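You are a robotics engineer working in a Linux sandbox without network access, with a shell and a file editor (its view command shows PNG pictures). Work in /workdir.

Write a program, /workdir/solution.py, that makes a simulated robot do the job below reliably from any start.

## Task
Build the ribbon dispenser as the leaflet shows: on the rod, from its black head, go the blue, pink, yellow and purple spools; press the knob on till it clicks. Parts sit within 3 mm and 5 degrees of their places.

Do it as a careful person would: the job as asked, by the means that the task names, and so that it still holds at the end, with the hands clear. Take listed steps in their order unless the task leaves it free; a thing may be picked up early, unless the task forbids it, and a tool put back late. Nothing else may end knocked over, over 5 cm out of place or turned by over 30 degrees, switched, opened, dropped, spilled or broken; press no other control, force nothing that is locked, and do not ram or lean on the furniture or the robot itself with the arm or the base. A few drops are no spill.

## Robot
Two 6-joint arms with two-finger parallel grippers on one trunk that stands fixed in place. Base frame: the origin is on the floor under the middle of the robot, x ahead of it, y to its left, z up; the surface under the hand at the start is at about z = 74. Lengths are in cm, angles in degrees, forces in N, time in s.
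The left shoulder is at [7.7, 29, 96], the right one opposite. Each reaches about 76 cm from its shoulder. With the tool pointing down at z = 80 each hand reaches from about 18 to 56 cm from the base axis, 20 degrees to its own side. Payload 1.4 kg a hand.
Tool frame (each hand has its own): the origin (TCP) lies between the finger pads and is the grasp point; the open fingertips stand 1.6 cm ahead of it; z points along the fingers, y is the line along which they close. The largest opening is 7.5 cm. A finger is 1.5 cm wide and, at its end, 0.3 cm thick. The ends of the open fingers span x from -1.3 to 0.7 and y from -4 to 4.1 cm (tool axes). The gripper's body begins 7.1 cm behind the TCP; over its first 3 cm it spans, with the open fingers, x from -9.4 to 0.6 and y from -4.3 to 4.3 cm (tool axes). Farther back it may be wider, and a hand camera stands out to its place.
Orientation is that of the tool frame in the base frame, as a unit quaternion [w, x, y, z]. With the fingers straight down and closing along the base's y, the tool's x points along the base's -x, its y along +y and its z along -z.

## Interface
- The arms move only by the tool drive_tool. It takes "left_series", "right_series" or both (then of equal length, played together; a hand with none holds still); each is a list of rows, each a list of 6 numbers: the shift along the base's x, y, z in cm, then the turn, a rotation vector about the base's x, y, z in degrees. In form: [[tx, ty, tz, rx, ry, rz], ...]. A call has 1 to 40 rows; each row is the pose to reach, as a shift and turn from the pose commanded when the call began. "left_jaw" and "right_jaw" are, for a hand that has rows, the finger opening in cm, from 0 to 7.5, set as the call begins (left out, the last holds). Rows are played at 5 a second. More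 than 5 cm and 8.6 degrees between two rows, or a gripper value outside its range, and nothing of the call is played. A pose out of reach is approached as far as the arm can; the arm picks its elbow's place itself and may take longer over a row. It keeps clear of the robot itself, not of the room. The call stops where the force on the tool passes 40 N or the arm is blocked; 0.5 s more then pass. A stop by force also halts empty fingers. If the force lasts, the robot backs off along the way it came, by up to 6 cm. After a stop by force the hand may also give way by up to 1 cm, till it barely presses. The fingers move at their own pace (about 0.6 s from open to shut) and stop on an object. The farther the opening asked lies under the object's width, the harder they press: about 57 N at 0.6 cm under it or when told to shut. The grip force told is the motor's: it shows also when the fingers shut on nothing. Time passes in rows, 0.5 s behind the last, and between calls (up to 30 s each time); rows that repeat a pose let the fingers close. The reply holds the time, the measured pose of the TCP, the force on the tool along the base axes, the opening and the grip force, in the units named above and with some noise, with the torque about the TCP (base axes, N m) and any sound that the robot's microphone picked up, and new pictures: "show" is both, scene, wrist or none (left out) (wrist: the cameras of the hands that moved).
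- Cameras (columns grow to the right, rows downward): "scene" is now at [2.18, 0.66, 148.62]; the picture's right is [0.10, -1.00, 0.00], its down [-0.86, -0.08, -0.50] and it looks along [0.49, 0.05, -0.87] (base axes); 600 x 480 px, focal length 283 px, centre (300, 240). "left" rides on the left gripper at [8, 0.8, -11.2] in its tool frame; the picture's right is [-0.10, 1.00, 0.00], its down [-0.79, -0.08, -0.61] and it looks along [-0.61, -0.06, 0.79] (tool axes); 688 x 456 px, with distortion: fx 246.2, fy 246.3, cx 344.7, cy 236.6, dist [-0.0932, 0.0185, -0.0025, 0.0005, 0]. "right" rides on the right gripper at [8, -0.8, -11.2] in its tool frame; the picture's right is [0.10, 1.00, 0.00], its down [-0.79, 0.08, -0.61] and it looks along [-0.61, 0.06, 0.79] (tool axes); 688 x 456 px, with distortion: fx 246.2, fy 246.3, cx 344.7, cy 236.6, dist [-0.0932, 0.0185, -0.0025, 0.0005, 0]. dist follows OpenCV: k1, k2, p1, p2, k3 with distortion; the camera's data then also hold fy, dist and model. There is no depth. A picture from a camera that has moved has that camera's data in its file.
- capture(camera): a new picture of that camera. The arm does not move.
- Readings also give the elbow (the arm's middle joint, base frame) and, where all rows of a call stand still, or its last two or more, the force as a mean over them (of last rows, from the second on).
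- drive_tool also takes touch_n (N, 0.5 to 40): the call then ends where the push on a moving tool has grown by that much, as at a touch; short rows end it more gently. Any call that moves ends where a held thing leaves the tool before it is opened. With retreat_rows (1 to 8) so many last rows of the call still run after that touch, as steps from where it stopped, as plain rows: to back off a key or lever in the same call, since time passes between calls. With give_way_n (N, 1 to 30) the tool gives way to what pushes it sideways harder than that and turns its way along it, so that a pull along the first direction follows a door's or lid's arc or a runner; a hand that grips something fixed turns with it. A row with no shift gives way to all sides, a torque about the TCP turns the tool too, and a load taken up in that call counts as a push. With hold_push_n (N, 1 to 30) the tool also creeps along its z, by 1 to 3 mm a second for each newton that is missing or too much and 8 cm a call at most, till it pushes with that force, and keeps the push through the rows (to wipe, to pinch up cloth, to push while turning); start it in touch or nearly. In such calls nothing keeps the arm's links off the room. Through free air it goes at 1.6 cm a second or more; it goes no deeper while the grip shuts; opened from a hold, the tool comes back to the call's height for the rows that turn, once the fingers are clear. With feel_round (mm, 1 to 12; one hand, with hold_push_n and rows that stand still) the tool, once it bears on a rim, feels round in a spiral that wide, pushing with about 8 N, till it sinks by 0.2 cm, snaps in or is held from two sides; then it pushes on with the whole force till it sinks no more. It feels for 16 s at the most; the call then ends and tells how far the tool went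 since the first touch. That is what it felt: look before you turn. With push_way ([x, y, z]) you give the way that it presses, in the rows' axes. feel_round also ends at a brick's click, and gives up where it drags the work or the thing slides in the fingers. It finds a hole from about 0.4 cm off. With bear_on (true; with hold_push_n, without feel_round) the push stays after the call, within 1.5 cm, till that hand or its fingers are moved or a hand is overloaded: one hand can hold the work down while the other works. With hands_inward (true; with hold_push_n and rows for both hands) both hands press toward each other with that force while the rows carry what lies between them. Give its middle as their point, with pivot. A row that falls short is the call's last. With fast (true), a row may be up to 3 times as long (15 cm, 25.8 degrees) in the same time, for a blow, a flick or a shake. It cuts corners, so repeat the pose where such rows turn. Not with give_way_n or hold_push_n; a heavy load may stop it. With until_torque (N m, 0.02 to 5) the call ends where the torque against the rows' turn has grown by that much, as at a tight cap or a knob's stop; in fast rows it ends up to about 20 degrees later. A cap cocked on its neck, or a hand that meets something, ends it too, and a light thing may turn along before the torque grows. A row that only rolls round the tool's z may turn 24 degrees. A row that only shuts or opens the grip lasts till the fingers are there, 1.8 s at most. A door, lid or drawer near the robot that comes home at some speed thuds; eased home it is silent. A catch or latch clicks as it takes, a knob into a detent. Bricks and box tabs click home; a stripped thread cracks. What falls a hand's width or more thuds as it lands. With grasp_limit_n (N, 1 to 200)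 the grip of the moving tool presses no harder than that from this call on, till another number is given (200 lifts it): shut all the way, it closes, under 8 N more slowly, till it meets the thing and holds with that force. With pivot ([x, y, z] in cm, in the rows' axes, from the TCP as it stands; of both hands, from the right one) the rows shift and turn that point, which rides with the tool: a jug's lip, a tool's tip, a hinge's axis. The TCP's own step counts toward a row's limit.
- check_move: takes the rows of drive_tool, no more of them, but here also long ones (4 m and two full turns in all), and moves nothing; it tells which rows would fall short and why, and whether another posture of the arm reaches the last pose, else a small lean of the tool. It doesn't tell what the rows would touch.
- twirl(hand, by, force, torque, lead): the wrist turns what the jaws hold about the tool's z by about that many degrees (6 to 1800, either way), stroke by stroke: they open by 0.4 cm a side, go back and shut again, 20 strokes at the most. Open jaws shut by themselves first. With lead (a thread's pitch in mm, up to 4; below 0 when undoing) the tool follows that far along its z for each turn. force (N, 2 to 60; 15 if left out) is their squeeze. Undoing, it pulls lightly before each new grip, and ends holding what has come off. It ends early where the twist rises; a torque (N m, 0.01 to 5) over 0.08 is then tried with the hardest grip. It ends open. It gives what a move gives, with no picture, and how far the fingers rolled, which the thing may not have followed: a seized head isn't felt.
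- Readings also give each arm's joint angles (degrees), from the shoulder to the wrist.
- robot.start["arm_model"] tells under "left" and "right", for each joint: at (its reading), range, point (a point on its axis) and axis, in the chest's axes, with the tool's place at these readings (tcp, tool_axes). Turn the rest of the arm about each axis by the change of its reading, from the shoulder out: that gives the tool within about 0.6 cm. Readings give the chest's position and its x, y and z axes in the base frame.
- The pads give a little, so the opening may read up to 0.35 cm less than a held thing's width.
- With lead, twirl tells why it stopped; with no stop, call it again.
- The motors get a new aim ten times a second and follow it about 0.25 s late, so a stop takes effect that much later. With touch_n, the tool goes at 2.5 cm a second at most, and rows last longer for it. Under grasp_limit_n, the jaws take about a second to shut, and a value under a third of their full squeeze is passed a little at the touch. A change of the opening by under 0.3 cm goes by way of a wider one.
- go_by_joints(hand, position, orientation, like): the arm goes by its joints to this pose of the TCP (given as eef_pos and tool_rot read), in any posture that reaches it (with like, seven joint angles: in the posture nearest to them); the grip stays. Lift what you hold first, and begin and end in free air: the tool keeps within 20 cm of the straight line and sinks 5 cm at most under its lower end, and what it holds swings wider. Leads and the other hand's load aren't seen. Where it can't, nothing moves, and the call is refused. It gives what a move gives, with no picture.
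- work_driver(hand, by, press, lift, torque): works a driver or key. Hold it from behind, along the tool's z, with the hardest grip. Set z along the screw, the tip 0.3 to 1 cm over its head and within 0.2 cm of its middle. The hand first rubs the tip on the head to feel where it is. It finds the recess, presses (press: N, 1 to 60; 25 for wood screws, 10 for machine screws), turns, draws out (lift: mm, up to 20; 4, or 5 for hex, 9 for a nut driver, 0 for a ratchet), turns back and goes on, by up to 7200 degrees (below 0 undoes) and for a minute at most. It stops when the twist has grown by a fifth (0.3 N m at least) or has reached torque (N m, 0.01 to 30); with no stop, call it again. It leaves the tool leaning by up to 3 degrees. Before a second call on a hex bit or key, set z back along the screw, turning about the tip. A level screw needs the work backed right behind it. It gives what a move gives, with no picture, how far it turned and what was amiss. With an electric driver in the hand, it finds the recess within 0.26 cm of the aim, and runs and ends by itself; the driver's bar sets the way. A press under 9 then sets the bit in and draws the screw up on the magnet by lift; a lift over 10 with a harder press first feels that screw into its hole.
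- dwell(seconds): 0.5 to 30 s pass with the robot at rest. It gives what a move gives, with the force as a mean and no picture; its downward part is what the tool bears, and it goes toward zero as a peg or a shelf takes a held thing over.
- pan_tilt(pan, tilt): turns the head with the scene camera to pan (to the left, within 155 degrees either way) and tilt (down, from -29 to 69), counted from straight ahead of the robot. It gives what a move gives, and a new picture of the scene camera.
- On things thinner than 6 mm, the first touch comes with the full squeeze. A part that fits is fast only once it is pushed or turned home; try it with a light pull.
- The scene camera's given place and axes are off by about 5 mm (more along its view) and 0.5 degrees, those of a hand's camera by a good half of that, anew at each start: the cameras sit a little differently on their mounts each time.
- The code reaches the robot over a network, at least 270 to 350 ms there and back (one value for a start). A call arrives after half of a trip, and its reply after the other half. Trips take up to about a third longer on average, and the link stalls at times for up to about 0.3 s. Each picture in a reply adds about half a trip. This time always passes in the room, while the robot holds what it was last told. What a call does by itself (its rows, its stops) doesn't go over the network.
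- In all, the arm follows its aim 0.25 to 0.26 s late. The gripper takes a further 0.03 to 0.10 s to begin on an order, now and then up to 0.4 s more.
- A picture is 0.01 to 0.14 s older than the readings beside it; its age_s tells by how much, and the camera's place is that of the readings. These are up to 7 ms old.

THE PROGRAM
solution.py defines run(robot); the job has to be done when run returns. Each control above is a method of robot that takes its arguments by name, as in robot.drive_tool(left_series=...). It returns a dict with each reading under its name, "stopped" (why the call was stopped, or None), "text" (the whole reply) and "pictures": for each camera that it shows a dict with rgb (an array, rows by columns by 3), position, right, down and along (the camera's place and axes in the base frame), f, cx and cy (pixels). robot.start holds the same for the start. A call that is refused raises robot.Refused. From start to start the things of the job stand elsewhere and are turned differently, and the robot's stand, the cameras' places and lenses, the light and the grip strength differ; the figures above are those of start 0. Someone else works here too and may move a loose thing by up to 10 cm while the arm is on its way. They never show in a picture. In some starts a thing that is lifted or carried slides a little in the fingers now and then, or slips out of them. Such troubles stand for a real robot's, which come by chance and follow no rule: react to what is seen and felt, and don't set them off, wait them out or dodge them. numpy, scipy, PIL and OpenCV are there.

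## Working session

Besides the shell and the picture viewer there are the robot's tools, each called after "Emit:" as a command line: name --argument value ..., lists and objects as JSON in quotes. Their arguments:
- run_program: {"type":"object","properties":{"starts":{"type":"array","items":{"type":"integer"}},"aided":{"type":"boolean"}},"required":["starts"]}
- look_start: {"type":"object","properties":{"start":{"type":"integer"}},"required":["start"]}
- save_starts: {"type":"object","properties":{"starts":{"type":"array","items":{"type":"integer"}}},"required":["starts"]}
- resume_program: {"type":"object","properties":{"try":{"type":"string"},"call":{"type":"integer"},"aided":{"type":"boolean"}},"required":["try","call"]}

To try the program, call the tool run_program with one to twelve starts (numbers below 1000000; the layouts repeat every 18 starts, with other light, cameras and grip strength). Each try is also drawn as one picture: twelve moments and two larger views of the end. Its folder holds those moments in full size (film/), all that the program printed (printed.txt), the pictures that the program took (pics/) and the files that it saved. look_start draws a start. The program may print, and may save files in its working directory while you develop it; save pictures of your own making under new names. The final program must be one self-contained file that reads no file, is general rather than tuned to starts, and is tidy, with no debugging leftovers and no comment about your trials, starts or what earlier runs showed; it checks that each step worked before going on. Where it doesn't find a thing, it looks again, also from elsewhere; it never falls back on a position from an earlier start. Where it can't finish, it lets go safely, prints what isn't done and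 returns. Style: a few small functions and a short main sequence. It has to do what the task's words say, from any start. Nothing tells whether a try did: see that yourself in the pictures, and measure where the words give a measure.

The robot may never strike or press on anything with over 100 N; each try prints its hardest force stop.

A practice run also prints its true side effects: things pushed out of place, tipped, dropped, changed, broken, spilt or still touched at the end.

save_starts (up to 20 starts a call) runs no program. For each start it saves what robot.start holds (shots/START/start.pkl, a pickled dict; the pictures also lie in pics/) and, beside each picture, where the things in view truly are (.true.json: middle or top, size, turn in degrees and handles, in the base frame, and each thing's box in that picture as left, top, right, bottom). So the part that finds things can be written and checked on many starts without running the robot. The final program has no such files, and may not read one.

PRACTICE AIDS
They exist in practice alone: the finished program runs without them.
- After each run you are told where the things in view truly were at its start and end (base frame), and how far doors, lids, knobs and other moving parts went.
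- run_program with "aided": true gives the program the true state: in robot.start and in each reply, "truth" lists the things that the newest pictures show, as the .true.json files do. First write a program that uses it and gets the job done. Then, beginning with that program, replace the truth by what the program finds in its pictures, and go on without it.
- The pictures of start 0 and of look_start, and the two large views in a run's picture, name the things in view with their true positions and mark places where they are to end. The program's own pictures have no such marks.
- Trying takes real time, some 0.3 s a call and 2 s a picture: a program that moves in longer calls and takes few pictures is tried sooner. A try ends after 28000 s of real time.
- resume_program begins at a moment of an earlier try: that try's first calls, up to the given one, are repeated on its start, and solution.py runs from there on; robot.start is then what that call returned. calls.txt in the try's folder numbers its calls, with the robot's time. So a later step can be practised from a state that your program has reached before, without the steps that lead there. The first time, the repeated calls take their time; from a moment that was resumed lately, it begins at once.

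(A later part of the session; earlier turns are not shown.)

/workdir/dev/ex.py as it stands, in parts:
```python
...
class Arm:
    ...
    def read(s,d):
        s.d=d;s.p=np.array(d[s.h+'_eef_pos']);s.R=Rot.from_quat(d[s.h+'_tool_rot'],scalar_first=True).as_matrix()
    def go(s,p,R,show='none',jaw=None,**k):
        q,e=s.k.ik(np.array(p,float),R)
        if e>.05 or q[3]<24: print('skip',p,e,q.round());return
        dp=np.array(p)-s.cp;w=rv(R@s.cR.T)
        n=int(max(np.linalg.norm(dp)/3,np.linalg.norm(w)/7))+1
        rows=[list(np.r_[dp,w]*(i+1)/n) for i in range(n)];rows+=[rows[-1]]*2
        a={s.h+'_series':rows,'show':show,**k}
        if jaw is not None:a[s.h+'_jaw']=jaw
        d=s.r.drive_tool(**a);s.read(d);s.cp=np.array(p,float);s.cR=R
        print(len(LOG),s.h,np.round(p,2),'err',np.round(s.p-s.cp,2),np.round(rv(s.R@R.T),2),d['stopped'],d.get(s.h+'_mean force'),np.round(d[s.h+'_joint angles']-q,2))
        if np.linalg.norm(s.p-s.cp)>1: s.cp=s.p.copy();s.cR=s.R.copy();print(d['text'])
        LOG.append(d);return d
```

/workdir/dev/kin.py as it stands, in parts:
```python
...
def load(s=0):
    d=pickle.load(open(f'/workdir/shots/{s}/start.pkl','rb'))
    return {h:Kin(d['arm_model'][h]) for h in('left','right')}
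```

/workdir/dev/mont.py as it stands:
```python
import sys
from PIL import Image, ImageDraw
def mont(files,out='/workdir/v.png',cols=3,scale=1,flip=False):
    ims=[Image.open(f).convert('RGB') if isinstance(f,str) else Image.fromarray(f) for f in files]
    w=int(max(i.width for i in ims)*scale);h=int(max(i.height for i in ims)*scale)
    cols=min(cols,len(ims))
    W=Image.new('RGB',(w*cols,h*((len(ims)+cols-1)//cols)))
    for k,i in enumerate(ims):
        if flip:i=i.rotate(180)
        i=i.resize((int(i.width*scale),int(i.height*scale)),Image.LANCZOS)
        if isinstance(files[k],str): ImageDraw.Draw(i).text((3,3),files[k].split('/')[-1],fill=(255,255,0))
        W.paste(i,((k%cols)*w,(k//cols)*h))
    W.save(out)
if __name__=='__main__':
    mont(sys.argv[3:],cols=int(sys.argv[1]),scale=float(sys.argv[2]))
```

View /workdir/v.png

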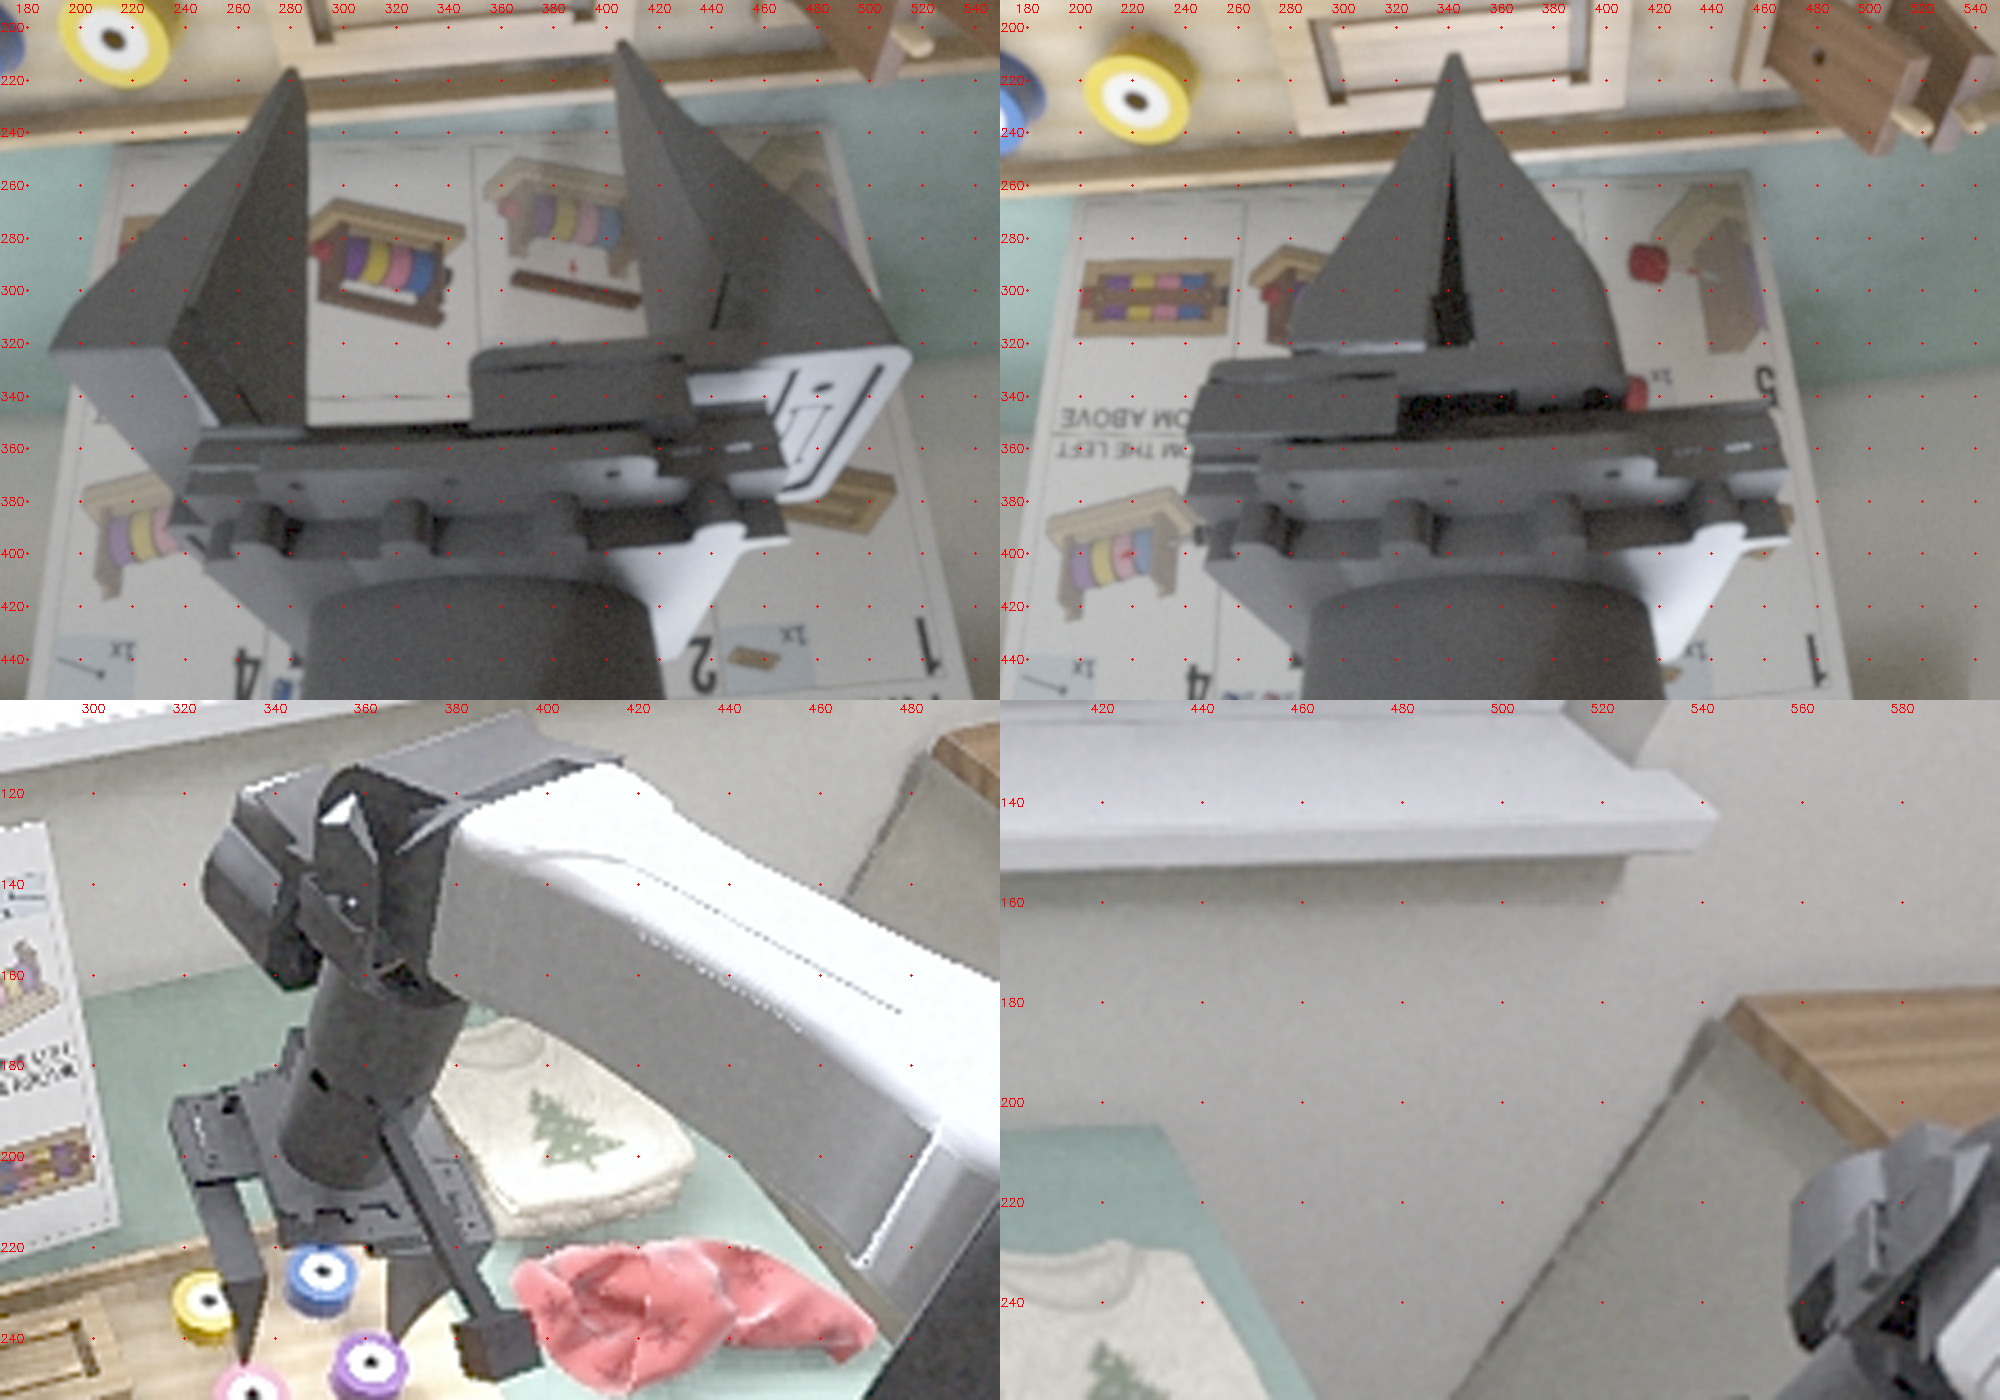

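```bash
cd /workdir; cat > /tmp/a.py <<'E'
import cv2,pickle,numpy as np,sys
sys.path.insert(0,'dev')
from kin import *
from mont import mont
np.set_printoptions(precision=2,suppress=True,linewidth=200)
def mount(d,h):
    c=d['pictures'][h];R=Rot.from_quat(d[h+'_tool_rot'],scalar_first=True).as_matrix()
    return R.T@(np.array(c['position'])-d[h+'_eef_pos']),R.T@np.array([c['right'],c['down'],c['along']]).T
out=[]
for s in range(0,18,3):
    d=pickle.load(open(f'shots/{s}/start.pkl','rb'))
    print(s,*[(mount(d,h)[0],Rot.from_matrix(mount(d,h)[1]).as_rotvec(degrees=True)) for h in('left','right')])
for h in('left','right'):
    ims=np.array([pickle.load(open(f'shots/{s}/start.pkl','rb'))['pictures'][h]['rgb'] for s in range(18)])
    out.append((255*(ims.mean(0)[180:,160:560]/255)**.6).astype('uint8'))
mont(out,cols=2,scale=2.4)
L=pickle.load(open('runs/004_start6/log.pkl','rb'))
for i in (1,2,3,4): print(mount(L[i],'left')[0],Rot.from_matrix(mount(L[i],'left')[1]).as_rotvec(degrees=True))
c=L[1]['pictures']['left'];print({k:v for k,v in c.items() if k!='rgb'}, repr(c['position'].tolist()))
t,R=mount(L[1],'left')
K=np.array([[c['f'],0,c['cx']],[0,c['fy'],c['cy']],[0,0,1]])
def ray(u,v):
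    return R@np.r_[cv2.undistortPoints(np.array([[[u,v]]],float),K,np.array(c['dist']))[0,0],1]
def tri(a,b,dy,mirror=False):
    o2=t-[0,dy,0];d2=ray(*b)
    if mirror:o2=t*[1,-1,1];d2=d2*[1,-1,1]
    d1=ray(*a);s=np.linalg.lstsq(np.c_[d1,-d2],o2-t,rcond=None)[0];return t+d1*s[0],np.linalg.norm(t+d1*s[0]-o2-d2*s[1])
for y,pts in[(-3.75,[(283,216),(286,228),(286.5,280),(286,350),(262,256),(232,322),(253,350)]),(3.75,[(404.5,206),(404,218),(411,280),(417,318),(433,250),(456,322)])]:
    for p in pts:
        d=ray(*p);print(p,t+d*(y-t[1])/d[1])
print('tip',tri((281,216),(341,210),3.75),tri((406,205.5),(343,210),-3.75))
print('outer corner',tri((189,322),(281,322),3.75),'inner',tri((232,322),(331,320),3.75))
print('outer mid',tri((205,297),(291,293),3.75), tri((257,249),(327,242),3.75))
print('body',tri((247,353),(461,342),0,True),tri((234,386),(470,396),0,True),tri((286,440),(424,440),0,True))
E
python3 /tmp/a.py
```

```text
0 (array([  7.88,   0.69, -11.13]), array([-28.45, -31.37,  91.93])) (array([  7.95,  -0.79, -11.09]), array([-30.62, -27.73,  81.22]))
3 (array([  8.12,   0.8 , -11.17]), array([-28.39, -31.39,  91.74])) (array([  8.  ,  -0.79, -11.11]), array([-30.41, -27.75,  81.02]))
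6 (array([  7.97,   0.67, -11.14]), array([-28.44, -31.39,  91.78])) (array([  7.98,  -0.78, -11.17]), array([-30.61, -27.68,  81.25]))
9 (array([  8.16,   0.67, -11.05]), array([-28.43, -31.41,  91.64])) (array([  8.  ,  -0.82, -11.1 ]), array([-30.48, -27.73,  81.  ]))
12 (array([  8.09,   0.78, -11.15]), array([-28.37, -31.48,  91.76])) (array([  8.02,  -0.82, -11.1 ]), array([-30.64, -27.75,  81.01]))
15 (array([  8.05,   0.91, -11.15]), array([-28.39, -31.27,  91.76])) (array([  8.01,  -0.79, -11.14]), array([-30.52, -27.66,  81.06]))
[  7.94   0.74 -11.15] [-28.36 -31.38  91.93]
[  7.94   0.66 -11.16] [-28.39 -31.26  91.92]
[  7.92   0.73 -11.09] [-28.42 -31.46  91.82]
[  7.86   0.81 -11.18] [-28.36 -31.31  91.82]
{'position': array([ 28.02,   5.79, 103.18]), 'right': array([ 0.11,  0.99, -0.01]), 'down': array([ 0.79, -0.08,  0.61]), 'along': array([ 0.61, -0.07, -0.79]), 'f': 246.2, 'cx': 344.7, 'cy': 236.6, 'fy': 246.3, 'dist': array([-0.09,  0.02, -0.  ,  0.  ,  0.  ]), 'model': 'radial', 'age_s': 0.046} [28.02, 5.79, 103.18]
(283, 216) [ 0.36 -3.75  1.22]
(286, 228) [-0.46 -3.75  1.12]
(286.5, 280) [-2.44 -3.75 -1.36]
(286, 350) [-4.57 -3.75 -4.59]
(262, 256) [ 0.9  -3.75 -2.94]
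(232, 322) [ 1.2  -3.75 -6.58]
(253, 350) [-0.83 -3.75 -6.52]
(404.5, 206) [-0.46  3.75  2.49]
(404, 218) [-1.36  3.75  2.45]
(411, 280) [-4.03  3.75 -0.62]
(417, 318) [-5.04  3.75 -2.75]
(433, 250) [ 0.93  3.75 -3.43]
(456, 322) [ 0.4   3.75 -6.55]
tip (array([ 0.12, -4.02,  1.63]), np.float64(0.041962928268463554)) (array([0.21, 3.61, 1.45]), np.float64(0.04881930034427888))
outer corner (array([ 0.38, -6.13, -5.98]), np.float64(0.09647394952014138)) inner (array([ 0.42, -4.26, -6.05]), np.float64(0.07034448466181836))
outer mid (array([ 0.46, -5.93, -4.82]), np.float64(0.004024563463414347)) (array([ 0.09, -4.71, -1.4 ]), np.float64(0.08489553457447586))
body (array([-2.1 , -4.64, -5.99]), np.float64(0.001410988225146679)) (array([ 1.13, -3.01, -8.61]), np.float64(0.47357587674303453)) (array([-2.3 , -2.36, -9.19]), np.float64(0.10411334779124222))
```

View /workdir/v.png

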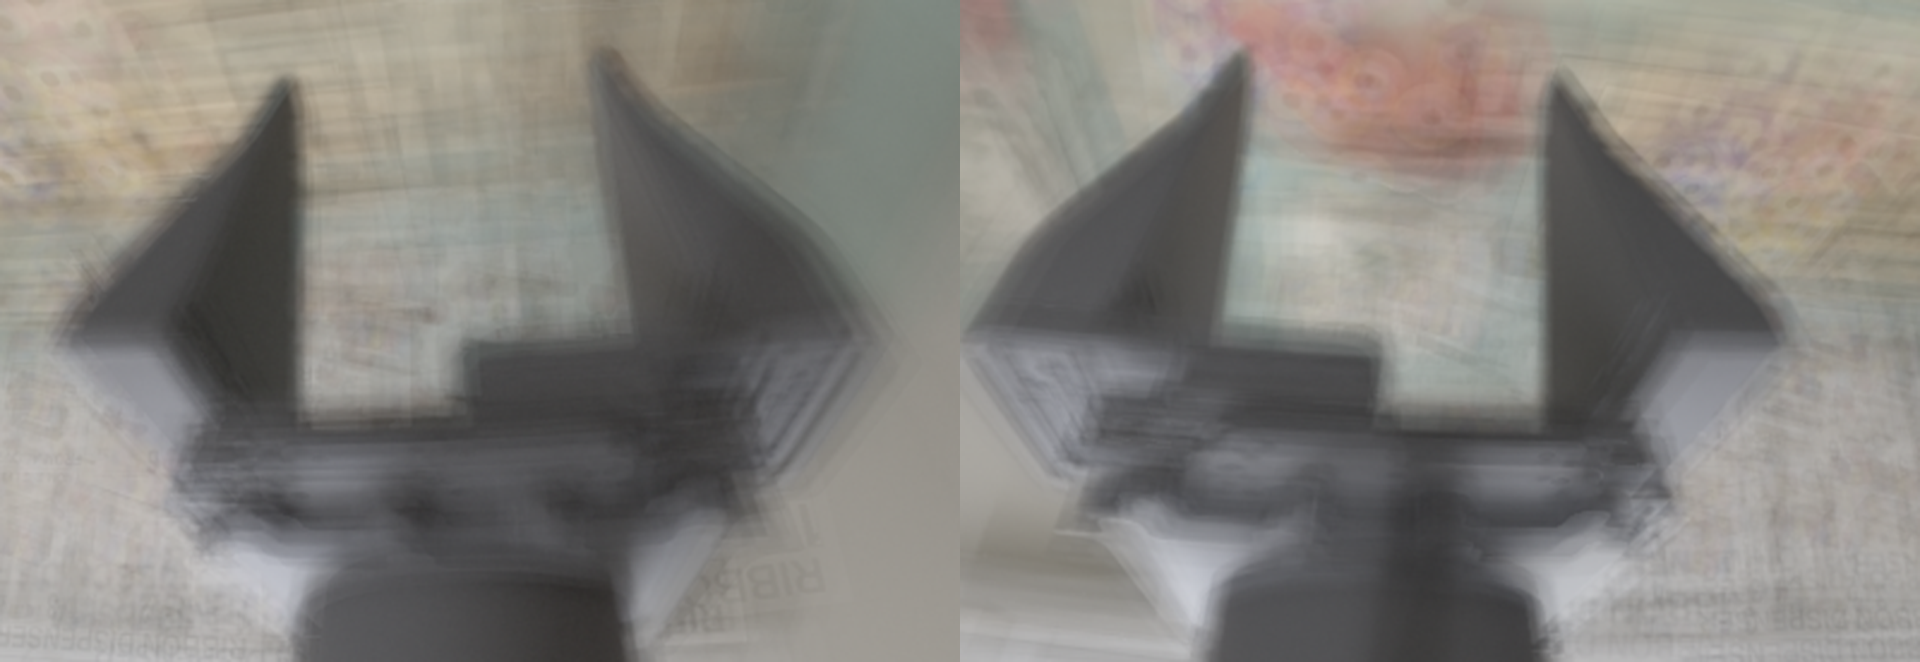

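```bash
cd /workdir; mkdir -p src; cat > src/a_geometry.py <<'E'
"""Builds the ribbon dispenser. Lengths are in cm, angles in degrees, poses are 4 x 4 matrices."""
import itertools

import cv2
import numpy as np
from numpy.linalg import inv, norm
from scipy.spatial import ConvexHull
from scipy.spatial.transform import Rotation

X, Y, Z = np.eye(3)


# ---------------------------------------------------------------- poses and solids

def shift(x=0.0, y=0.0, z=0.0):
    pose = np.eye(4)
    pose[:3, 3] = x, y, z
    return pose


def turn(x=0.0, y=0.0, z=0.0):
    pose = np.eye(4)
    pose[:3, :3] = cv2.Rodrigues(np.radians([x, y, z]))[0]
    return pose


def step(six):
    """The pose made of a shift and a rotation vector."""
    return shift(*six[:3]) @ turn(*six[3:])


def rotvec(pose):
    return Rotation.from_matrix(pose[:3, :3]).as_rotvec(degrees=True)


def between(a, b):
    """The shift and turn, in the base's axes, that lead from pose a to pose b."""
    return np.r_[b[:3, 3] - a[:3, 3], rotvec(b @ inv(a))]


def moved(pose, six):
    """The pose after a shift and a turn in the base's axes."""
    new = turn(*six[3:]) @ pose
    new[:3, 3] = pose[:3, 3] + six[:3]
    return new


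def apply(pose, points):
    return np.asarray(points) @ pose[:3, :3].T + pose[:3, 3]


def unit(v):
    return v / (norm(v, axis=-1, keepdims=True) + 1e-12)


def angle(a, b):
    return np.degrees(np.arccos(np.clip(unit(a) @ unit(b), -1, 1)))


class Hull:
    """A convex solid with flat faces."""

    def __init__(self, corners, paint, spacing=0.3):
        corners = np.array(corners, float)
        hull = ConvexHull(corners)
        self.paint = paint
        self.planes = np.unique(hull.equations.round(6) + 0.0, axis=0)
        on = np.abs(corners @ self.planes[:, :3].T + self.planes[:, 3]) < 1e-4
        rows = []
        for i, j in itertools.combinations(sorted(hull.vertices), 2):
            faces = np.flatnonzero(on[i] & on[j])
            if len(faces) == 2:
                way = corners[j] - corners[i]
                count = int(norm(way) / spacing + 0.5)
                rows += [[*(corners[i] + way * (k + 0.5) / count), *unit(way), *faces] for k in range(count)]
        rows = np.array(rows)
        self.points, self.ways, self.faces = rows[:, :3], rows[:, 3:6], rows[:, 6:].astype(int)
        self.skin = np.vstack([corners, self.points])

    def distance(self, points):
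        return (points @ self.planes[:, :3].T + self.planes[:, 3]).max(1)

    def hit(self, eye, rays):
        """How far along each ray the solid begins, and its normal there."""
        slope = rays @ self.planes[:, :3].T + 1e-12
        far = -(self.planes[:, :3] @ eye + self.planes[:, 3]) / slope
        entries = np.where(slope < 0, far, -np.inf)
        enter, leave = entries.max(1), np.where(slope > 0, far, np.inf).min(1)
        return np.where((enter < leave) & (enter > 0), enter, np.inf), self.planes[entries.argmax(1), :3]

    def edges(self, eye):
        """Points on the edges that face the eye, and the edges' directions."""
        facing = (self.planes[:, :3] @ eye + self.planes[:, 3] > 0)[self.faces].any(1)
        return self.points[facing], self.ways[facing]


class Drum:
    """A cylinder that runs from low to high along one of its part's axes."""

    def __init__(self, radius, low, high, paint, axis=Z, at=(0, 0, 0)):
        self.radius, self.half, self.paint, self.axis = radius, (high - low) / 2, paint, axis
        self.middle = at + axis * (low + high) / 2
        phases = np.linspace(0, 2 * np.pi, max(20, int(radius * 20)), endpoint=False)[:, None]
        self.spokes = np.cos(phases) * np.roll(axis, 1) + np.sin(phases) * np.roll(axis, 2)
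        self.spine = self.middle + np.arange(0.15 - self.half, self.half - 0.1, 0.25)[:, None] * axis
        levels = np.linspace(-self.half, self.half, int(self.half * 2) + 2)
        self.skin = np.vstack([self.middle + axis * level + radius * self.spokes[::2] for level in levels])

    def distance(self, points):
        along = (points - self.middle) @ self.axis
        across = norm(points - self.middle - along[:, None] * self.axis, axis=1)
        return np.maximum(np.abs(along) - self.half, across - self.radius)

    def hit(self, eye, rays):
        level, slope = (eye - self.middle) @ self.axis, rays @ self.axis + 1e-12
        start, flat = eye - self.middle - level * self.axis, rays - slope[:, None] * self.axis
        a, b = (flat * flat).sum(1) + 1e-12, flat @ start
        root = np.sqrt(np.maximum(b * b - a * (start @ start - self.radius ** 2), 0))
        wall, cap = (-b - root) / a, -level / slope - self.half / np.abs(slope)
        enter = np.maximum(wall, cap)
        leave = np.minimum((root - b) / a, cap + 2 * self.half / np.abs(slope))
        normals = np.where((wall > cap)[:, None], unit(start + flat * wall[:, None]),
                           -np.sign(slope)[:, None] * self.axis)
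        return np.where((enter < leave) & (enter > 0), enter, np.inf), normals

    def edges(self, eye):
        level = (eye - self.middle) @ self.axis
        flat = eye - self.middle - level * self.axis
        cos = min(self.radius / (norm(flat) + 1e-9), 1)
        points, ways = [], []
        for side in (1, -1):
            near = (self.spokes @ flat > self.radius) & (self.half > 0.1)
            spokes = self.spokes[near | (side * level > self.half)]
            points.append(self.middle + side * self.half * self.axis + self.radius * spokes)
            ways.append(np.cross(spokes, self.axis))
            if cos < 1:
                flank = cos * unit(flat) + side * np.sqrt(1 - cos * cos) * np.cross(self.axis, unit(flat))
                points.append(self.spine + self.radius * flank)
                ways.append(np.tile(self.axis, (len(self.spine), 1)))
        return np.vstack(points), np.vstack(ways)


def box(xs, ys, zs, paint, spacing=0.3):
    """A box; a single number stands for that far to both sides."""
    spans = [(-s, s) if np.isscalar(s) else s for s in (xs, ys, zs)]
    return Hull(list(itertools.product(*spans)), paint, spacing)
E
cat > src/b_shapes.py <<'E'
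# ---------------------------------------------------------------- the kit and the hands

COLOURS = ("blue", "pink", "yellow", "purple")
PAINT = {"board": (190, 160, 115), "beech": (195, 153, 102), "walnut": (105, 64, 48), "slot": (105, 78, 48),
         "pit": (35, 25, 22), "white": (215, 215, 215), "steel": (150, 150, 150), "black": (42, 42, 44),
         "red": (180, 45, 48), "blue": (55, 100, 180), "pink": (215, 120, 160), "yellow": (215, 180, 50),
         "purple": (115, 62, 160), "table": (100, 135, 125), "finger": (42, 42, 44)}
BOARD_THICK = 0.6
BASE_TOP, SLOT_Y, SLOT_FLOOR = 2.2, 6.1, 0.6
UPRIGHT_TOP, PEG_TOP, HOLE_Z = 8.8, 10.4, 4.4
ROD_END = 14.3


def board_shape():
    """The origin is in the middle of the top; the ledge is at the far side."""
    solids = [box(10.5, 34, (-BOARD_THICK, 0), "board", 0.8), box((9.7, 10.5), 34, (0, 2.4), "beech", 0.8)]
    solids += [box((0, 7), (y - 1.5, y + 1.5), (0, 1.2), "beech", 0.5) for y in (16.5, 22.5)]
    return solids + [box((-7.7, -4.3), (y - 0.5, y + 0.5), (0, 1.7), "unseen") for y in (19, 28)]


def base_shape():
    solids = [box(4.2, 8.5, (0.1, BASE_TOP), "beech", 0.4)]
    for side in (1, -1):
        solids.append(box((side * 1.6, side * 2.4), 5.4, (BASE_TOP, 3.0), "beech", 0.4))
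        solids.append(box(2.6, (side * SLOT_Y - 0.6, side * SLOT_Y + 0.6), (BASE_TOP - 0.1, BASE_TOP + 0.005),
                          "slot", 0.25))
    return solids


def upright_shape():
    return [box(2.5, 0.5, (0, UPRIGHT_TOP), "walnut"), Drum(0.4, UPRIGHT_TOP, PEG_TOP, "beech"),
            Drum(0.5, -0.505, 0.505, "bore", Y, Z * HOLE_Z)]


def spool_shape(colour):
    return [Drum(2.45, -1.2, 1.2, colour), Drum(2.6, 1.2, 1.3, colour), Drum(2.6, -1.3, -1.2, colour),
            Drum(1.5, -1.305, 1.305, "white"), Drum(0.6, -1.31, 1.31, "pit")]


def rod_shape():
    """The origin is under the head; z runs to the tip."""
    return [Drum(1.2, -2.0, 0, "black"), Drum(0.4, 0, ROD_END - 1.2, "steel"),
            Drum(0.25, ROD_END - 1.2, ROD_END, "steel")]


def knob_shape():
    """The hole opens toward -z."""
    return [Drum(1.2, -0.9, 0.9, "red"), Drum(0.3, -0.905, 0, "pit")]


def handle_shape():
    return [box(1.0, 7.4, 0.6, "walnut")] + [Drum(0.5, -0.605, 0.605, "bore", Z, Y * y) for y in (SLOT_Y, -SLOT_Y)]


def finger_shape(side):
    """The origin is on the pad."""
    tip = [(0.2, 0, 1.55), (-0.9, 0, 1.7), (0.2, 0.2, 1.55), (-0.9, 0.2, 1.7)]
    waist = [(0.3, 0, -1.4), (-3.2, 0, -1.4), (0.3, 0.8, -1.4), (-3.2, 0.6, -1.4)]
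    knuckle = [(0.4, 2.0, -4.8)]
    root = [(0.4, 0, -6.0), (-6.6, 0, -6.0), (0.4, 2.2, -6.0), (-6.6, 2.2, -6.0)]
    return [Hull(np.array(c) * (1, side, 1), "finger") for c in (tip + waist, waist + knuckle + root)]


def palm_shape():
    return [box((-9.4, 0.7), 4.7, (-9.0, -6.0), "unseen", 0.8), Drum(3.0, -24, -9.0, "unseen", Z, -4.4 * X)]
E
cat > src/c_tracker.py <<'E'
# ---------------------------------------------------------------- seeing

class Frame:
    """A rigid thing whose pose is kept relative to its parent's."""

    def __init__(self, name, parent, local, shape, index):
        self.name, self.parent, self.local, self.shape = name, parent, local, shape
        self.index = np.arange(6 * index, 6 * index + 6)
        self.shown, self.match = 0, 0.0
        self.skin = np.vstack([solid.skin for solid in shape] or [np.zeros((0, 3))])

    @property
    def pose(self):
        return self.local if self.parent is None else self.parent.pose @ self.local

    @property
    def place(self):
        return self.pose[:3, 3]

    def rides_on(self, other):
        return self is other or (self.parent is not None and self.parent.rides_on(other))


class Picture:
    def __init__(self, data):
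        self.rgb = cv2.GaussianBlur(data["rgb"].astype(np.float32), (0, 0), 0.6)
        self.focal = np.array([data["f"], data.get("fy", data["f"])])
        self.centre = np.array([data["cx"], data["cy"]])
        self.lens = np.array(data.get("dist", np.zeros(5)), float)

    def pixels(self, flat):
        """From the ideal image plane at distance 1 to pixels."""
        k1, k2, p1, p2, k3 = self.lens
        x, y = flat[..., 0], flat[..., 1]
        r = x * x + y * y
        gain = 1 + r * (k1 + r * (k2 + r * k3))
        bent = np.stack([x * gain + 2 * p1 * x * y + p2 * (r + 2 * x * x),
                         y * gain + 2 * p2 * x * y + p1 * (r + 2 * y * y)], -1)
        return bent * self.focal + self.centre

    def inside(self, flat):
        pixels = self.pixels(flat)
        return ((pixels > 4) & (pixels < np.array(self.rgb.shape[1::-1]) - 5)).all(-1)

    def sample(self, flat):
        return cv2.remap(self.rgb, self.pixels(flat).astype(np.float32), None, cv2.INTER_LINEAR,
                         borderMode=cv2.BORDER_REPLICATE)


TINT = np.array([[0.2, 1, 0], [0.2, -1, 1], [0.2, 0, -1]])  # from log RGB to brightness and two hues


def cast(frames, eye, rays):
    """For each ray, how far it gets and the tint that it should meet (nan if unknown)."""
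    depth, tint = np.full(len(rays), np.inf), np.full((len(rays), 3), np.nan)
    for frame in frames:
        pose = frame.pose
        own_eye, own_rays = apply(inv(pose), eye), rays @ pose[:3, :3]
        ways = unit(own_rays)
        for solid in frame.shape:
            low, high = solid.skin.min(0), solid.skin.max(0)
            middle = (low + high) / 2 - own_eye
            near = np.flatnonzero(middle @ middle - (ways @ middle) ** 2 < (norm(high - low) / 2 + 0.1) ** 2)
            far, normals = solid.hit(own_eye, own_rays[near])
            first = far < depth[near]
            light = 0.5 * (np.maximum(normals[first] @ pose[2, :3], -0.3) - 1)
            depth[near[first]] = far[first]
            tint[near[first]] = (np.log(PAINT.get(solid.paint, [np.nan] * 3)) + light[:, None]) @ TINT
    return depth, tint


class Edges:
    """The model's edges that a camera should see, each with the likeliest edges near it in the picture."""

    def __init__(self, frames, camera, picture, reach):
        self.frames, self.camera, self.focal = frames, camera, picture.focal[0]
        pose = camera.pose
        self.eye, self.axes = pose[:3, 3], pose[:3, :3]
        rows = np.vstack(list(self.outlines()))
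        seen = (rows[:, :3] - self.eye) @ self.axes
        keep = (seen[:, 2] > 1) & picture.inside(seen[:, :2] / np.maximum(seen[:, 2:], 1))
        rows, seen = rows[keep], seen[keep]
        flat, ways = seen[:, :2] / seen[:, 2:], rows[:, 3:6] @ self.axes
        along = ways[:, :2] - flat * ways[:, 2:]
        across = unit(along)[:, ::-1] * (1, -1)
        rays = np.vstack([np.c_[flat + across * off / self.focal, np.ones(len(flat))] for off in (0, 1.5, -1.5)])
        depth, tint = cast(frames, self.eye, rays @ self.axes.T)
        depth, tint = depth.reshape(3, -1), tint.reshape(3, -1, 3)
        keep = (depth[0] > seen[:, 2] - 0.06) & (depth.min(0) > seen[:, 2] - 1.0)
        self.points, self.owner, self.solid = rows[keep, :3], rows[keep, 6].astype(int), rows[keep, 7].astype(int)
        self.ways = rows[keep, 3:6]
        self.flat, self.across, self.depth = flat[keep], across[keep], seen[keep, 2]
        self.weight = np.minimum(norm(along[keep], axis=1) * 0.1 * self.focal / self.depth, 1)
        self.offsets, self.quality = self.measure(picture, (tint[1] - tint[2])[keep], reach)

    def outlines(self):
        for number, frame in enumerate(self.frames):
            pose = frame.pose
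            for k, solid in enumerate(frame.shape):
                if solid.paint not in ("unseen", "table"):
                    points, ways = solid.edges(apply(inv(pose), self.eye))
                    yield np.c_[apply(pose, points), ways @ pose[:3, :3].T, np.tile((number, k), (len(points), 1))]

    def measure(self, picture, expected, reach):
        """Offsets in pixels of the best colour steps across each edge, and how well they suit it."""
        offsets = np.arange(-reach - 2, reach + 3)
        line = self.flat[:, None] + self.across[:, None] * offsets[:, None] / self.focal
        along = (self.across[:, ::-1] * (1, -1))[:, None] / self.focal
        colours = np.mean([picture.sample(line + along * off) for off in (-1.3, 0, 1.3)], 0)
        rise, level = colours[:, 2:] - colours[:, :-2], colours[:, 2:-2] + 12
        size = norm(rise, axis=2)
        before, here, after = size[:, :-2], size[:, 1:-1], size[:, 2:]
        change = (rise[:, 1:-1] / level) @ TINT
        expected = np.nan_to_num(expected)
        agree = np.where(norm(expected, axis=1)[:, None] > 0.12, (unit(change) * unit(expected)[:, None]).sum(2), 0.5)
        strength = norm(change, axis=2) / (0.04 + 0.08 * norm(expected, axis=1))[:, None]
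        quality = (here >= before) * (here > after) * np.clip(agree * 1.5, 0, 1) * (1 - np.exp(-strength ** 2))
        quality *= 1 - np.exp(-(here / 7) ** 2)
        exact = offsets[2:-2] + 0.5 * (after - before) / np.maximum(2 * here - before - after, 1e-6)
        best = np.argsort(-quality, axis=1)[:, :2 + reach // 5]
        return np.take_along_axis(exact, best, 1), np.take_along_axis(quality, best, 1)

    def slopes(self, frame):
        """How many pixels each edge moves for a shift or turn of the frame in its own axes."""
        sign = np.array([f.rides_on(frame) - self.camera.rides_on(frame) for f in self.frames])[self.owner]
        pull = np.c_[self.across, -(self.across * self.flat).sum(1)] @ self.axes.T
        pull *= (sign * self.focal / self.depth)[:, None]
        pose = frame.pose
        return np.c_[pull @ pose[:3, :3], np.radians(np.cross(self.points - pose[:3, 3], pull) @ pose[:3, :3])]

    def nearest(self, moves, width):
        """The offset that each edge takes as its own once it has moved, and the trust in it."""
        trust = self.quality * np.exp(-0.5 * np.minimum(((self.offsets - moves[:, None]) / width) ** 2, 50))
        rows, best = np.arange(len(moves)), trust.argmax(1)
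        return np.clip(self.offsets[rows, best], -99, 99), trust[rows, best]

    def search(self, frame, spread, random):
        """The step of one frame, within its spread, that lays most of its edges on the picture's."""
        slopes = self.slopes(frame) @ np.linalg.cholesky(spread + 1e-10 * np.eye(6))
        rows = random.permutation(np.flatnonzero(slopes.any(1)))[:300]
        if len(rows) < 8:
            return np.zeros(6)
        slopes, offsets = slopes[rows], self.offsets[rows].astype(np.float32)
        quality = (self.quality[rows] * self.weight[rows, None]).astype(np.float32)
        tries = random.normal(size=(60, 6)) * np.linspace(0, 1.5, 60)[:, None]
        for width in np.geomspace(max(1.0, 0.4 * norm(slopes, axis=1).mean()), 0.9, 7):
            miss = offsets - (tries @ slopes.T).astype(np.float32)[..., None]
            trust = quality * np.exp(-0.5 * np.minimum((miss / np.float32(width)) ** 2, 50))
            score = trust.max(2).sum(1) - 0.5 * (tries ** 2).sum(1)
            trust /= (0.3 + trust.sum(2, keepdims=True)) * width ** 2 * 4
            stiffness = (slopes.T * trust.sum(2)[:, None]) @ slopes + np.eye(6)
            tries += np.linalg.solve(stiffness, ((trust * miss).sum(2) @ slopes - tries)[..., None])[..., 0]
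        return np.linalg.cholesky(spread + 1e-10 * np.eye(6)) @ tries[score.argmax()]


class Scene:
    """All frames with the joint uncertainty of their poses: a Kalman filter fed by edges in pictures."""

    def __init__(self):
        self.frames, self.spread, self.random = [], np.zeros((0, 0)), np.random.default_rng(0)

    def add(self, name, parent, local, shape=(), doubt=(0, 0)):
        frame = Frame(name, parent, local, shape, len(self.frames))
        self.frames.append(frame)
        self.spread = np.pad(self.spread, (0, 6))
        self.loosen(frame, doubt)
        return frame

    def loosen(self, frame, doubt, axes=None):
        """Adds doubt (cm and degrees, one value or three of each) along the frame's axes or those of a pose."""
        root = np.diag(np.r_[np.ones(3) * doubt[0], np.ones(3) * doubt[1]])
        if axes is not None:
            own = inv(frame.pose) @ axes
            lever = np.radians(np.cross(own[:3, 3], own[:3, :3].T).T)
            root = np.block([[own[:3, :3], lever], [np.zeros((3, 3)), own[:3, :3]]]) @ root
        self.spread[np.ix_(frame.index, frame.index)] += root @ root.T

    def put(self, frame, parent, pose, doubt, axes=None):
        """Forgets what was known of the frame's pose and begins anew."""
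        frame.parent, frame.local = parent, inv(parent.pose) @ pose
        self.spread[frame.index] = self.spread[:, frame.index] = 0
        self.loosen(frame, doubt, axes)

    def nudge(self, origins, steps):
        for frame, origin in zip(self.frames, origins):
            frame.local = origin @ step(steps[frame.index])

    def fit(self, camera, picture, unsure=()):
        """Lays the model on the picture: first each unsure frame by a wide search, then all together."""
        origins, steps = [f.local for f in self.frames], np.zeros(len(self.spread))
        for frame in unsure:
            spread = self.spread[np.ix_(frame.index, frame.index)]
            steps[frame.index] += Edges(self.frames, camera, picture, 25).search(frame, spread, self.random)
            self.nudge(origins, steps)
        for widths in ((2.0, 1.5, 1.2, 1.0), (1.0, 0.8, 0.7, 0.7)):
            edges, start = Edges(self.frames, camera, picture, 5), steps
            slopes = np.hstack([edges.slopes(frame) for frame in self.frames])
            for width in widths:
                offsets, trust = edges.nearest(slopes @ (steps - start), width)
                weighted = slopes.T * trust * edges.weight / (1.5 * width) ** 2
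                spread = np.linalg.solve(np.eye(len(steps)) + self.spread @ (weighted @ slopes), self.spread)
                steps = spread @ (weighted @ (offsets + slopes @ start))
            self.nudge(origins, steps)
        self.spread = (spread + spread.T) / 2
        for number, frame in enumerate(self.frames):
            weight = edges.weight * (edges.owner == number)
            frame.shown, frame.match = weight.sum(), weight @ trust / (weight.sum() + 1e-9)
E
cat > dev/lib.py <<'E'
import glob,os,sys,pickle
os.environ.setdefault('OPENBLAS_NUM_THREADS','1')
sys.path.insert(0,'/workdir/dev')
for _f in sorted(glob.glob('/workdir/src/[a-z]_*.py')):
    exec(compile(open(_f).read(),_f,'exec'))
from mont import mont
np.set_printoptions(precision=2,suppress=True,linewidth=200)
def overlay(frames,camera,data,k=2,flip=True,gamma=.7):
    pic=Picture(data);e=Edges(frames,camera,pic,5)
    im=cv2.resize((255*(data['rgb']/255.)**gamma).astype('uint8'),None,fx=k,fy=k,interpolation=cv2.INTER_CUBIC)
    o,t=e.nearest(np.zeros(len(e.flat)),.8)
    for p,tt in zip(pic.pixels(e.flat),t):
        u,v=np.round((p+.5)*k-.5).astype(int);im[v:v+1+(k>1),u:u+1+(k>1)]=(0,255,0) if tt>.3 else (255,0,255)
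    return np.ascontiguousarray(im[::-1,::-1]) if flip else im
def readpose(d,h):
    T=shift(*d[h+'_eef_pos']);T[:3,:3]=Rotation.from_quat(d[h+'_tool_rot'],scalar_first=True).as_matrix();return T
def campose(c):
    T=shift(*c['position']);T[:3,:3]=Rotation.from_matrix(np.array([c['right'],c['down'],c['along']]).T).as_matrix();return T
E
cat > dev/meas.py <<'E'
from lib import *
import time
def world(bx,by,d,h,dd=(0,0)):
    S=Scene()
    S.table=S.add('table',None,shift(bx,by,74),[box((-18,13),55,(-2,0),'table',10)])
    B=S.add('board',S.table,shift(0,0,.6),board_shape())
    S.add('base',B,shift(3.5,0,0),base_shape(),dd)
    for y in(16.5,22.5):S.add('upright',B,shift(3.5,y,.2),upright_shape(),dd)
    for c,x,y in[('blue',4.5,-25),('pink',-4,-16),('yellow',4.5,-16),('purple',-4,-25)]:S.add('spool',B,shift(x,y,1.3),spool_shape(c),dd)
    S.add('handle',B,shift(-6,2,.6),handle_shape(),dd);S.add('knob',B,shift(-6,-10,.9),knob_shape(),dd)
    S.add('rod',B,shift(-5.8,15+ROD_END,2.0)@turn(90),rod_shape(),dd)
    S.read=S.add('read',None,readpose(d,h));S.tool=S.add('tool',S.read,np.eye(4),palm_shape(),(.5,3))
    S.cam=S.add('cam',S.tool,inv(readpose(d,h))@campose(d['pictures'][h]),(),(.2,.3))
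    S.fing=[S.add('finger%d'%s,S.tool,shift(0,s*3.75,0),finger_shape(s)) for s in(1,-1)]
    return S
if __name__=='__main__':
  L6=pickle.load(open('/workdir/runs/004_start6/log.pkl','rb'));L0=pickle.load(open('/workdir/runs/003_start0/log.pkl','rb'))
  out=[];rec=[];errs=[]
  for L,bx,by,h,ids,dd in[(L6,36.5,5,'left',range(1,18),(0,0)),(L0,41.5,0,'left',range(2,17),(0,0)),(L0,41.5,0,'right',range(18,21),(0,0)),(L6,36.6,8.5,'right',range(25,35),((.1,.1,0),(0,0,.6)))]:
    S=None
    for i in ids:
        d=L[i]
        if h not in d['pictures']:continue
        if S is None:
            S=world(bx,by,d,h,dd)
            if dd[0]:
                for f,a in zip(S.frames[3:5],(-10,10)):f.local=f.local@turn(a);f.name='x';S.loosen(f,(.2,2))
        S.read.local=readpose(d,h);S.put(S.tool,S.read,S.read.pose@S.tool.local,(.4,2),S.tool.pose@shift(0,0,-10))
        t=time.time();pic=Picture(d['pictures'][h]);S.fit(S.cam,pic,[S.tool])
        e=Edges(S.frames,S.cam,pic,5)
        print(i,h,between(S.read.pose,S.tool.pose),S.cam.local[:3,3],'m %.2f %.2f'%(S.frames[1].match,S.frames[2].match),'%.1fs'%(time.time()-t))
        errs.append((bx,h,d[h+'_joint angles'],S.read.pose,S.tool.pose,S.cam.pose))
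        out.append(overlay(S.frames,S.cam,d['pictures'][h]))
        for n,f in enumerate(S.frames):
            m=e.owner==n
            if m.any():rec.append((f.name,apply(inv(f.pose),e.points[m]),e.ways[m]@f.pose[:3,:3],e.solid[m],(e.slopes(f))[m,:3],e.offsets[m],e.quality[m]*e.weight[m,None]))
  pickle.dump((out,rec,errs),open('/tmp/meas.pkl','wb'))
  mont([out[i] for i in map(int,sys.argv[1:])],cols=2,scale=.73)
E
cd dev; python3 meas.py 1 4 7 13 29 38
```

```text
1 left [-0.24  0.8   0.48  1.77  1.28  0.83] [  7.89   0.89 -11.07] m 0.70 0.55 0.3s
2 left [-0.34  0.71  0.48  1.85  1.36  0.88] [  7.9    0.92 -11.08] m 0.55 0.34 0.2s
3 left [-0.21  1.48  0.2   1.77  1.43  1.3 ] [  7.89   0.94 -11.08] m 0.56 0.36 0.2s
4 left [0.55 1.36 0.62 1.37 0.63 1.28] [  7.89   0.96 -11.07] m 0.52 0.39 0.1s
5 left [0.57 1.84 0.14 1.97 0.94 1.22] [  7.89   0.97 -11.07] m 0.55 0.30 0.1s
6 left [-0.54  0.93 -0.17  1.84  1.61  0.79] [  7.89   0.98 -11.07] m 0.64 0.38 0.1s
7 left [-0.39  0.83  0.44  1.83  1.42  1.3 ] [  7.88   0.99 -11.08] m 0.54 0.31 0.1s
8 left [-0.02  0.86  0.53  1.98  1.25  1.08] [  7.88   1.   -11.08] m 0.43 0.52 0.2s
9 left [0.58 1.36 0.69 2.02 0.13 1.47] [  7.88   1.   -11.08] m 0.41 0.43 0.1s
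10 left [0.72 1.79 0.5  1.89 1.06 1.03] [  7.88   1.   -11.08] m 0.48 0.34 0.1s
11 left [-0.14  1.59 -0.26  2.52  0.38  1.4 ] [  7.88   1.01 -11.08] m 0.62 0.57 0.2s
12 left [-0.34  0.74  0.44  2.23  0.97  1.25] [  7.88   1.01 -11.09] m 0.64 0.60 0.2s
13 left [-0.27  0.31  0.84  0.88  1.25  1.21] [  7.87   1.01 -11.09] m 0.72 0.45 0.2s
14 left [0.15 1.21 0.38 0.18 1.46 1.39] [  7.87   1.01 -11.09] m 0.52 0.51 0.2s
15 left [-0.49  1.03  0.02  0.12  1.21  1.18] [  7.87   1.01 -11.09] m 0.49 0.54 0.2s
16 left [-0.74 -0.44  0.36  0.57  1.5   1.34] [  7.87   1.01 -11.09] m 0.57 0.52 0.1s
17 left [-0.62  0.23  0.6   0.69  1.28  1.55] [  7.87   1.02 -11.09] m 0.59 0.54 0.2s
2 left [-0.26 -0.46  0.19  0.24 -1.25  1.3 ] [  7.72   0.71 -11.01] m 0.70 0.49 0.1s
3 left [-0.4  -0.33  0.07  0.39 -1.26  1.46] [  7.7    0.71 -11.03] m 0.50 0.45 0.1s
4 left [-0.3  -0.42  0.09  0.56 -1.33  1.22] [  7.7    0.7  -11.05] m 0.55 0.41 0.1s
5 left [-0.18  0.43 -0.1   1.35 -0.65  1.36] [  7.69   0.69 -11.06] m 0.67 0.41 0.2s
6 left [-0.18  0.47 -0.1   1.58 -1.06  1.56] [  7.69   0.69 -11.07] m 0.63 0.37 0.1s
7 left [-0.52  0.03  0.01 -0.37 -2.29  1.43] [  7.69   0.69 -11.07] m 0.65 0.66 0.2s
8 left [-0.57 -0.12 -0.1  -0.48 -2.41  1.25] [  7.68   0.68 -11.08] m 0.74 0.63 0.2s
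10 left [-0.75 -0.13  0.15  0.11 -2.03  1.83] [  7.68   0.68 -11.08] m 0.43 0.47 0.1s
11 left [-0.18  0.59 -0.22  1.48 -0.03  0.92] [  7.67   0.68 -11.09] m 0.48 0.59 0.2s
12 left [-0.18  0.62 -0.73  1.64  0.91 -0.19] [  7.67   0.69 -11.09] m 0.52 0.43 0.2s
13 left [-0.39  0.55 -0.66  1.69  0.16 -0.31] [  7.67   0.69 -11.09] m 0.39 0.57 0.2s
16 left [-0.58  0.    0.26  0.11 -2.03  1.57] [  7.67   0.69 -11.1 ] m 0.66 0.62 0.2s
18 right [-0.47 -0.12  0.27  0.94  0.33 -1.85] [  7.95  -0.73 -11.3 ] m 0.57 0.49 0.2s
19 right [-0.12 -0.84  0.08  0.8   1.02 -2.  ] [  7.95  -0.74 -11.32] m 0.65 0.52 0.2s
20 right [ 0.04 -0.56  0.09  1.02  0.69 -1.6 ] [  7.94  -0.74 -11.33] m 0.61 0.59 0.3s
25 right [ 0.02 -0.69 -0.13 -1.97  1.38  0.35] [  7.57  -0.75 -10.98] m 0.68 0.55 0.2s
26 right [ 0.05 -1.01 -0.29 -2.21  1.29  0.17] [  7.55  -0.74 -10.98] m 0.61 0.56 0.2s
27 right [ 0.21 -1.13 -0.75 -2.15  1.15  0.1 ] [  7.55  -0.73 -10.98] m 0.78 0.63 0.2s
28 right [ 0.75 -1.17  0.12 -2.99  0.93  0.22] [  7.56  -0.74 -10.99] m 0.52 0.19 0.2s
29 right [ 0.42 -1.1  -0.17 -2.39  1.36  0.44] [  7.55  -0.73 -11.  ] m 0.54 0.49 0.2s
30 right [ 0.4  -1.32 -0.58 -3.25  1.45  0.28] [  7.55  -0.72 -11.01] m 0.50 0.44 0.2s
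31 right [ 0.45 -1.34 -0.83 -3.69  1.24  0.  ] [  7.55  -0.72 -11.01] m 0.46 0.41 0.1s
32 right [ 0.45 -1.26 -1.24 -3.76  1.79  0.18] [  7.54  -0.72 -11.01] m 0.41 0.36 0.1s
33 right [ 0.47 -1.49 -0.13 -2.7   1.43 -0.22] [  7.54  -0.72 -11.01] m 0.16 0.45 0.1s
34 right [ 0.19 -1.25 -0.49 -2.76  0.48  0.41] [  7.54  -0.71 -11.01] m 0.68 0.51 0.2s
```

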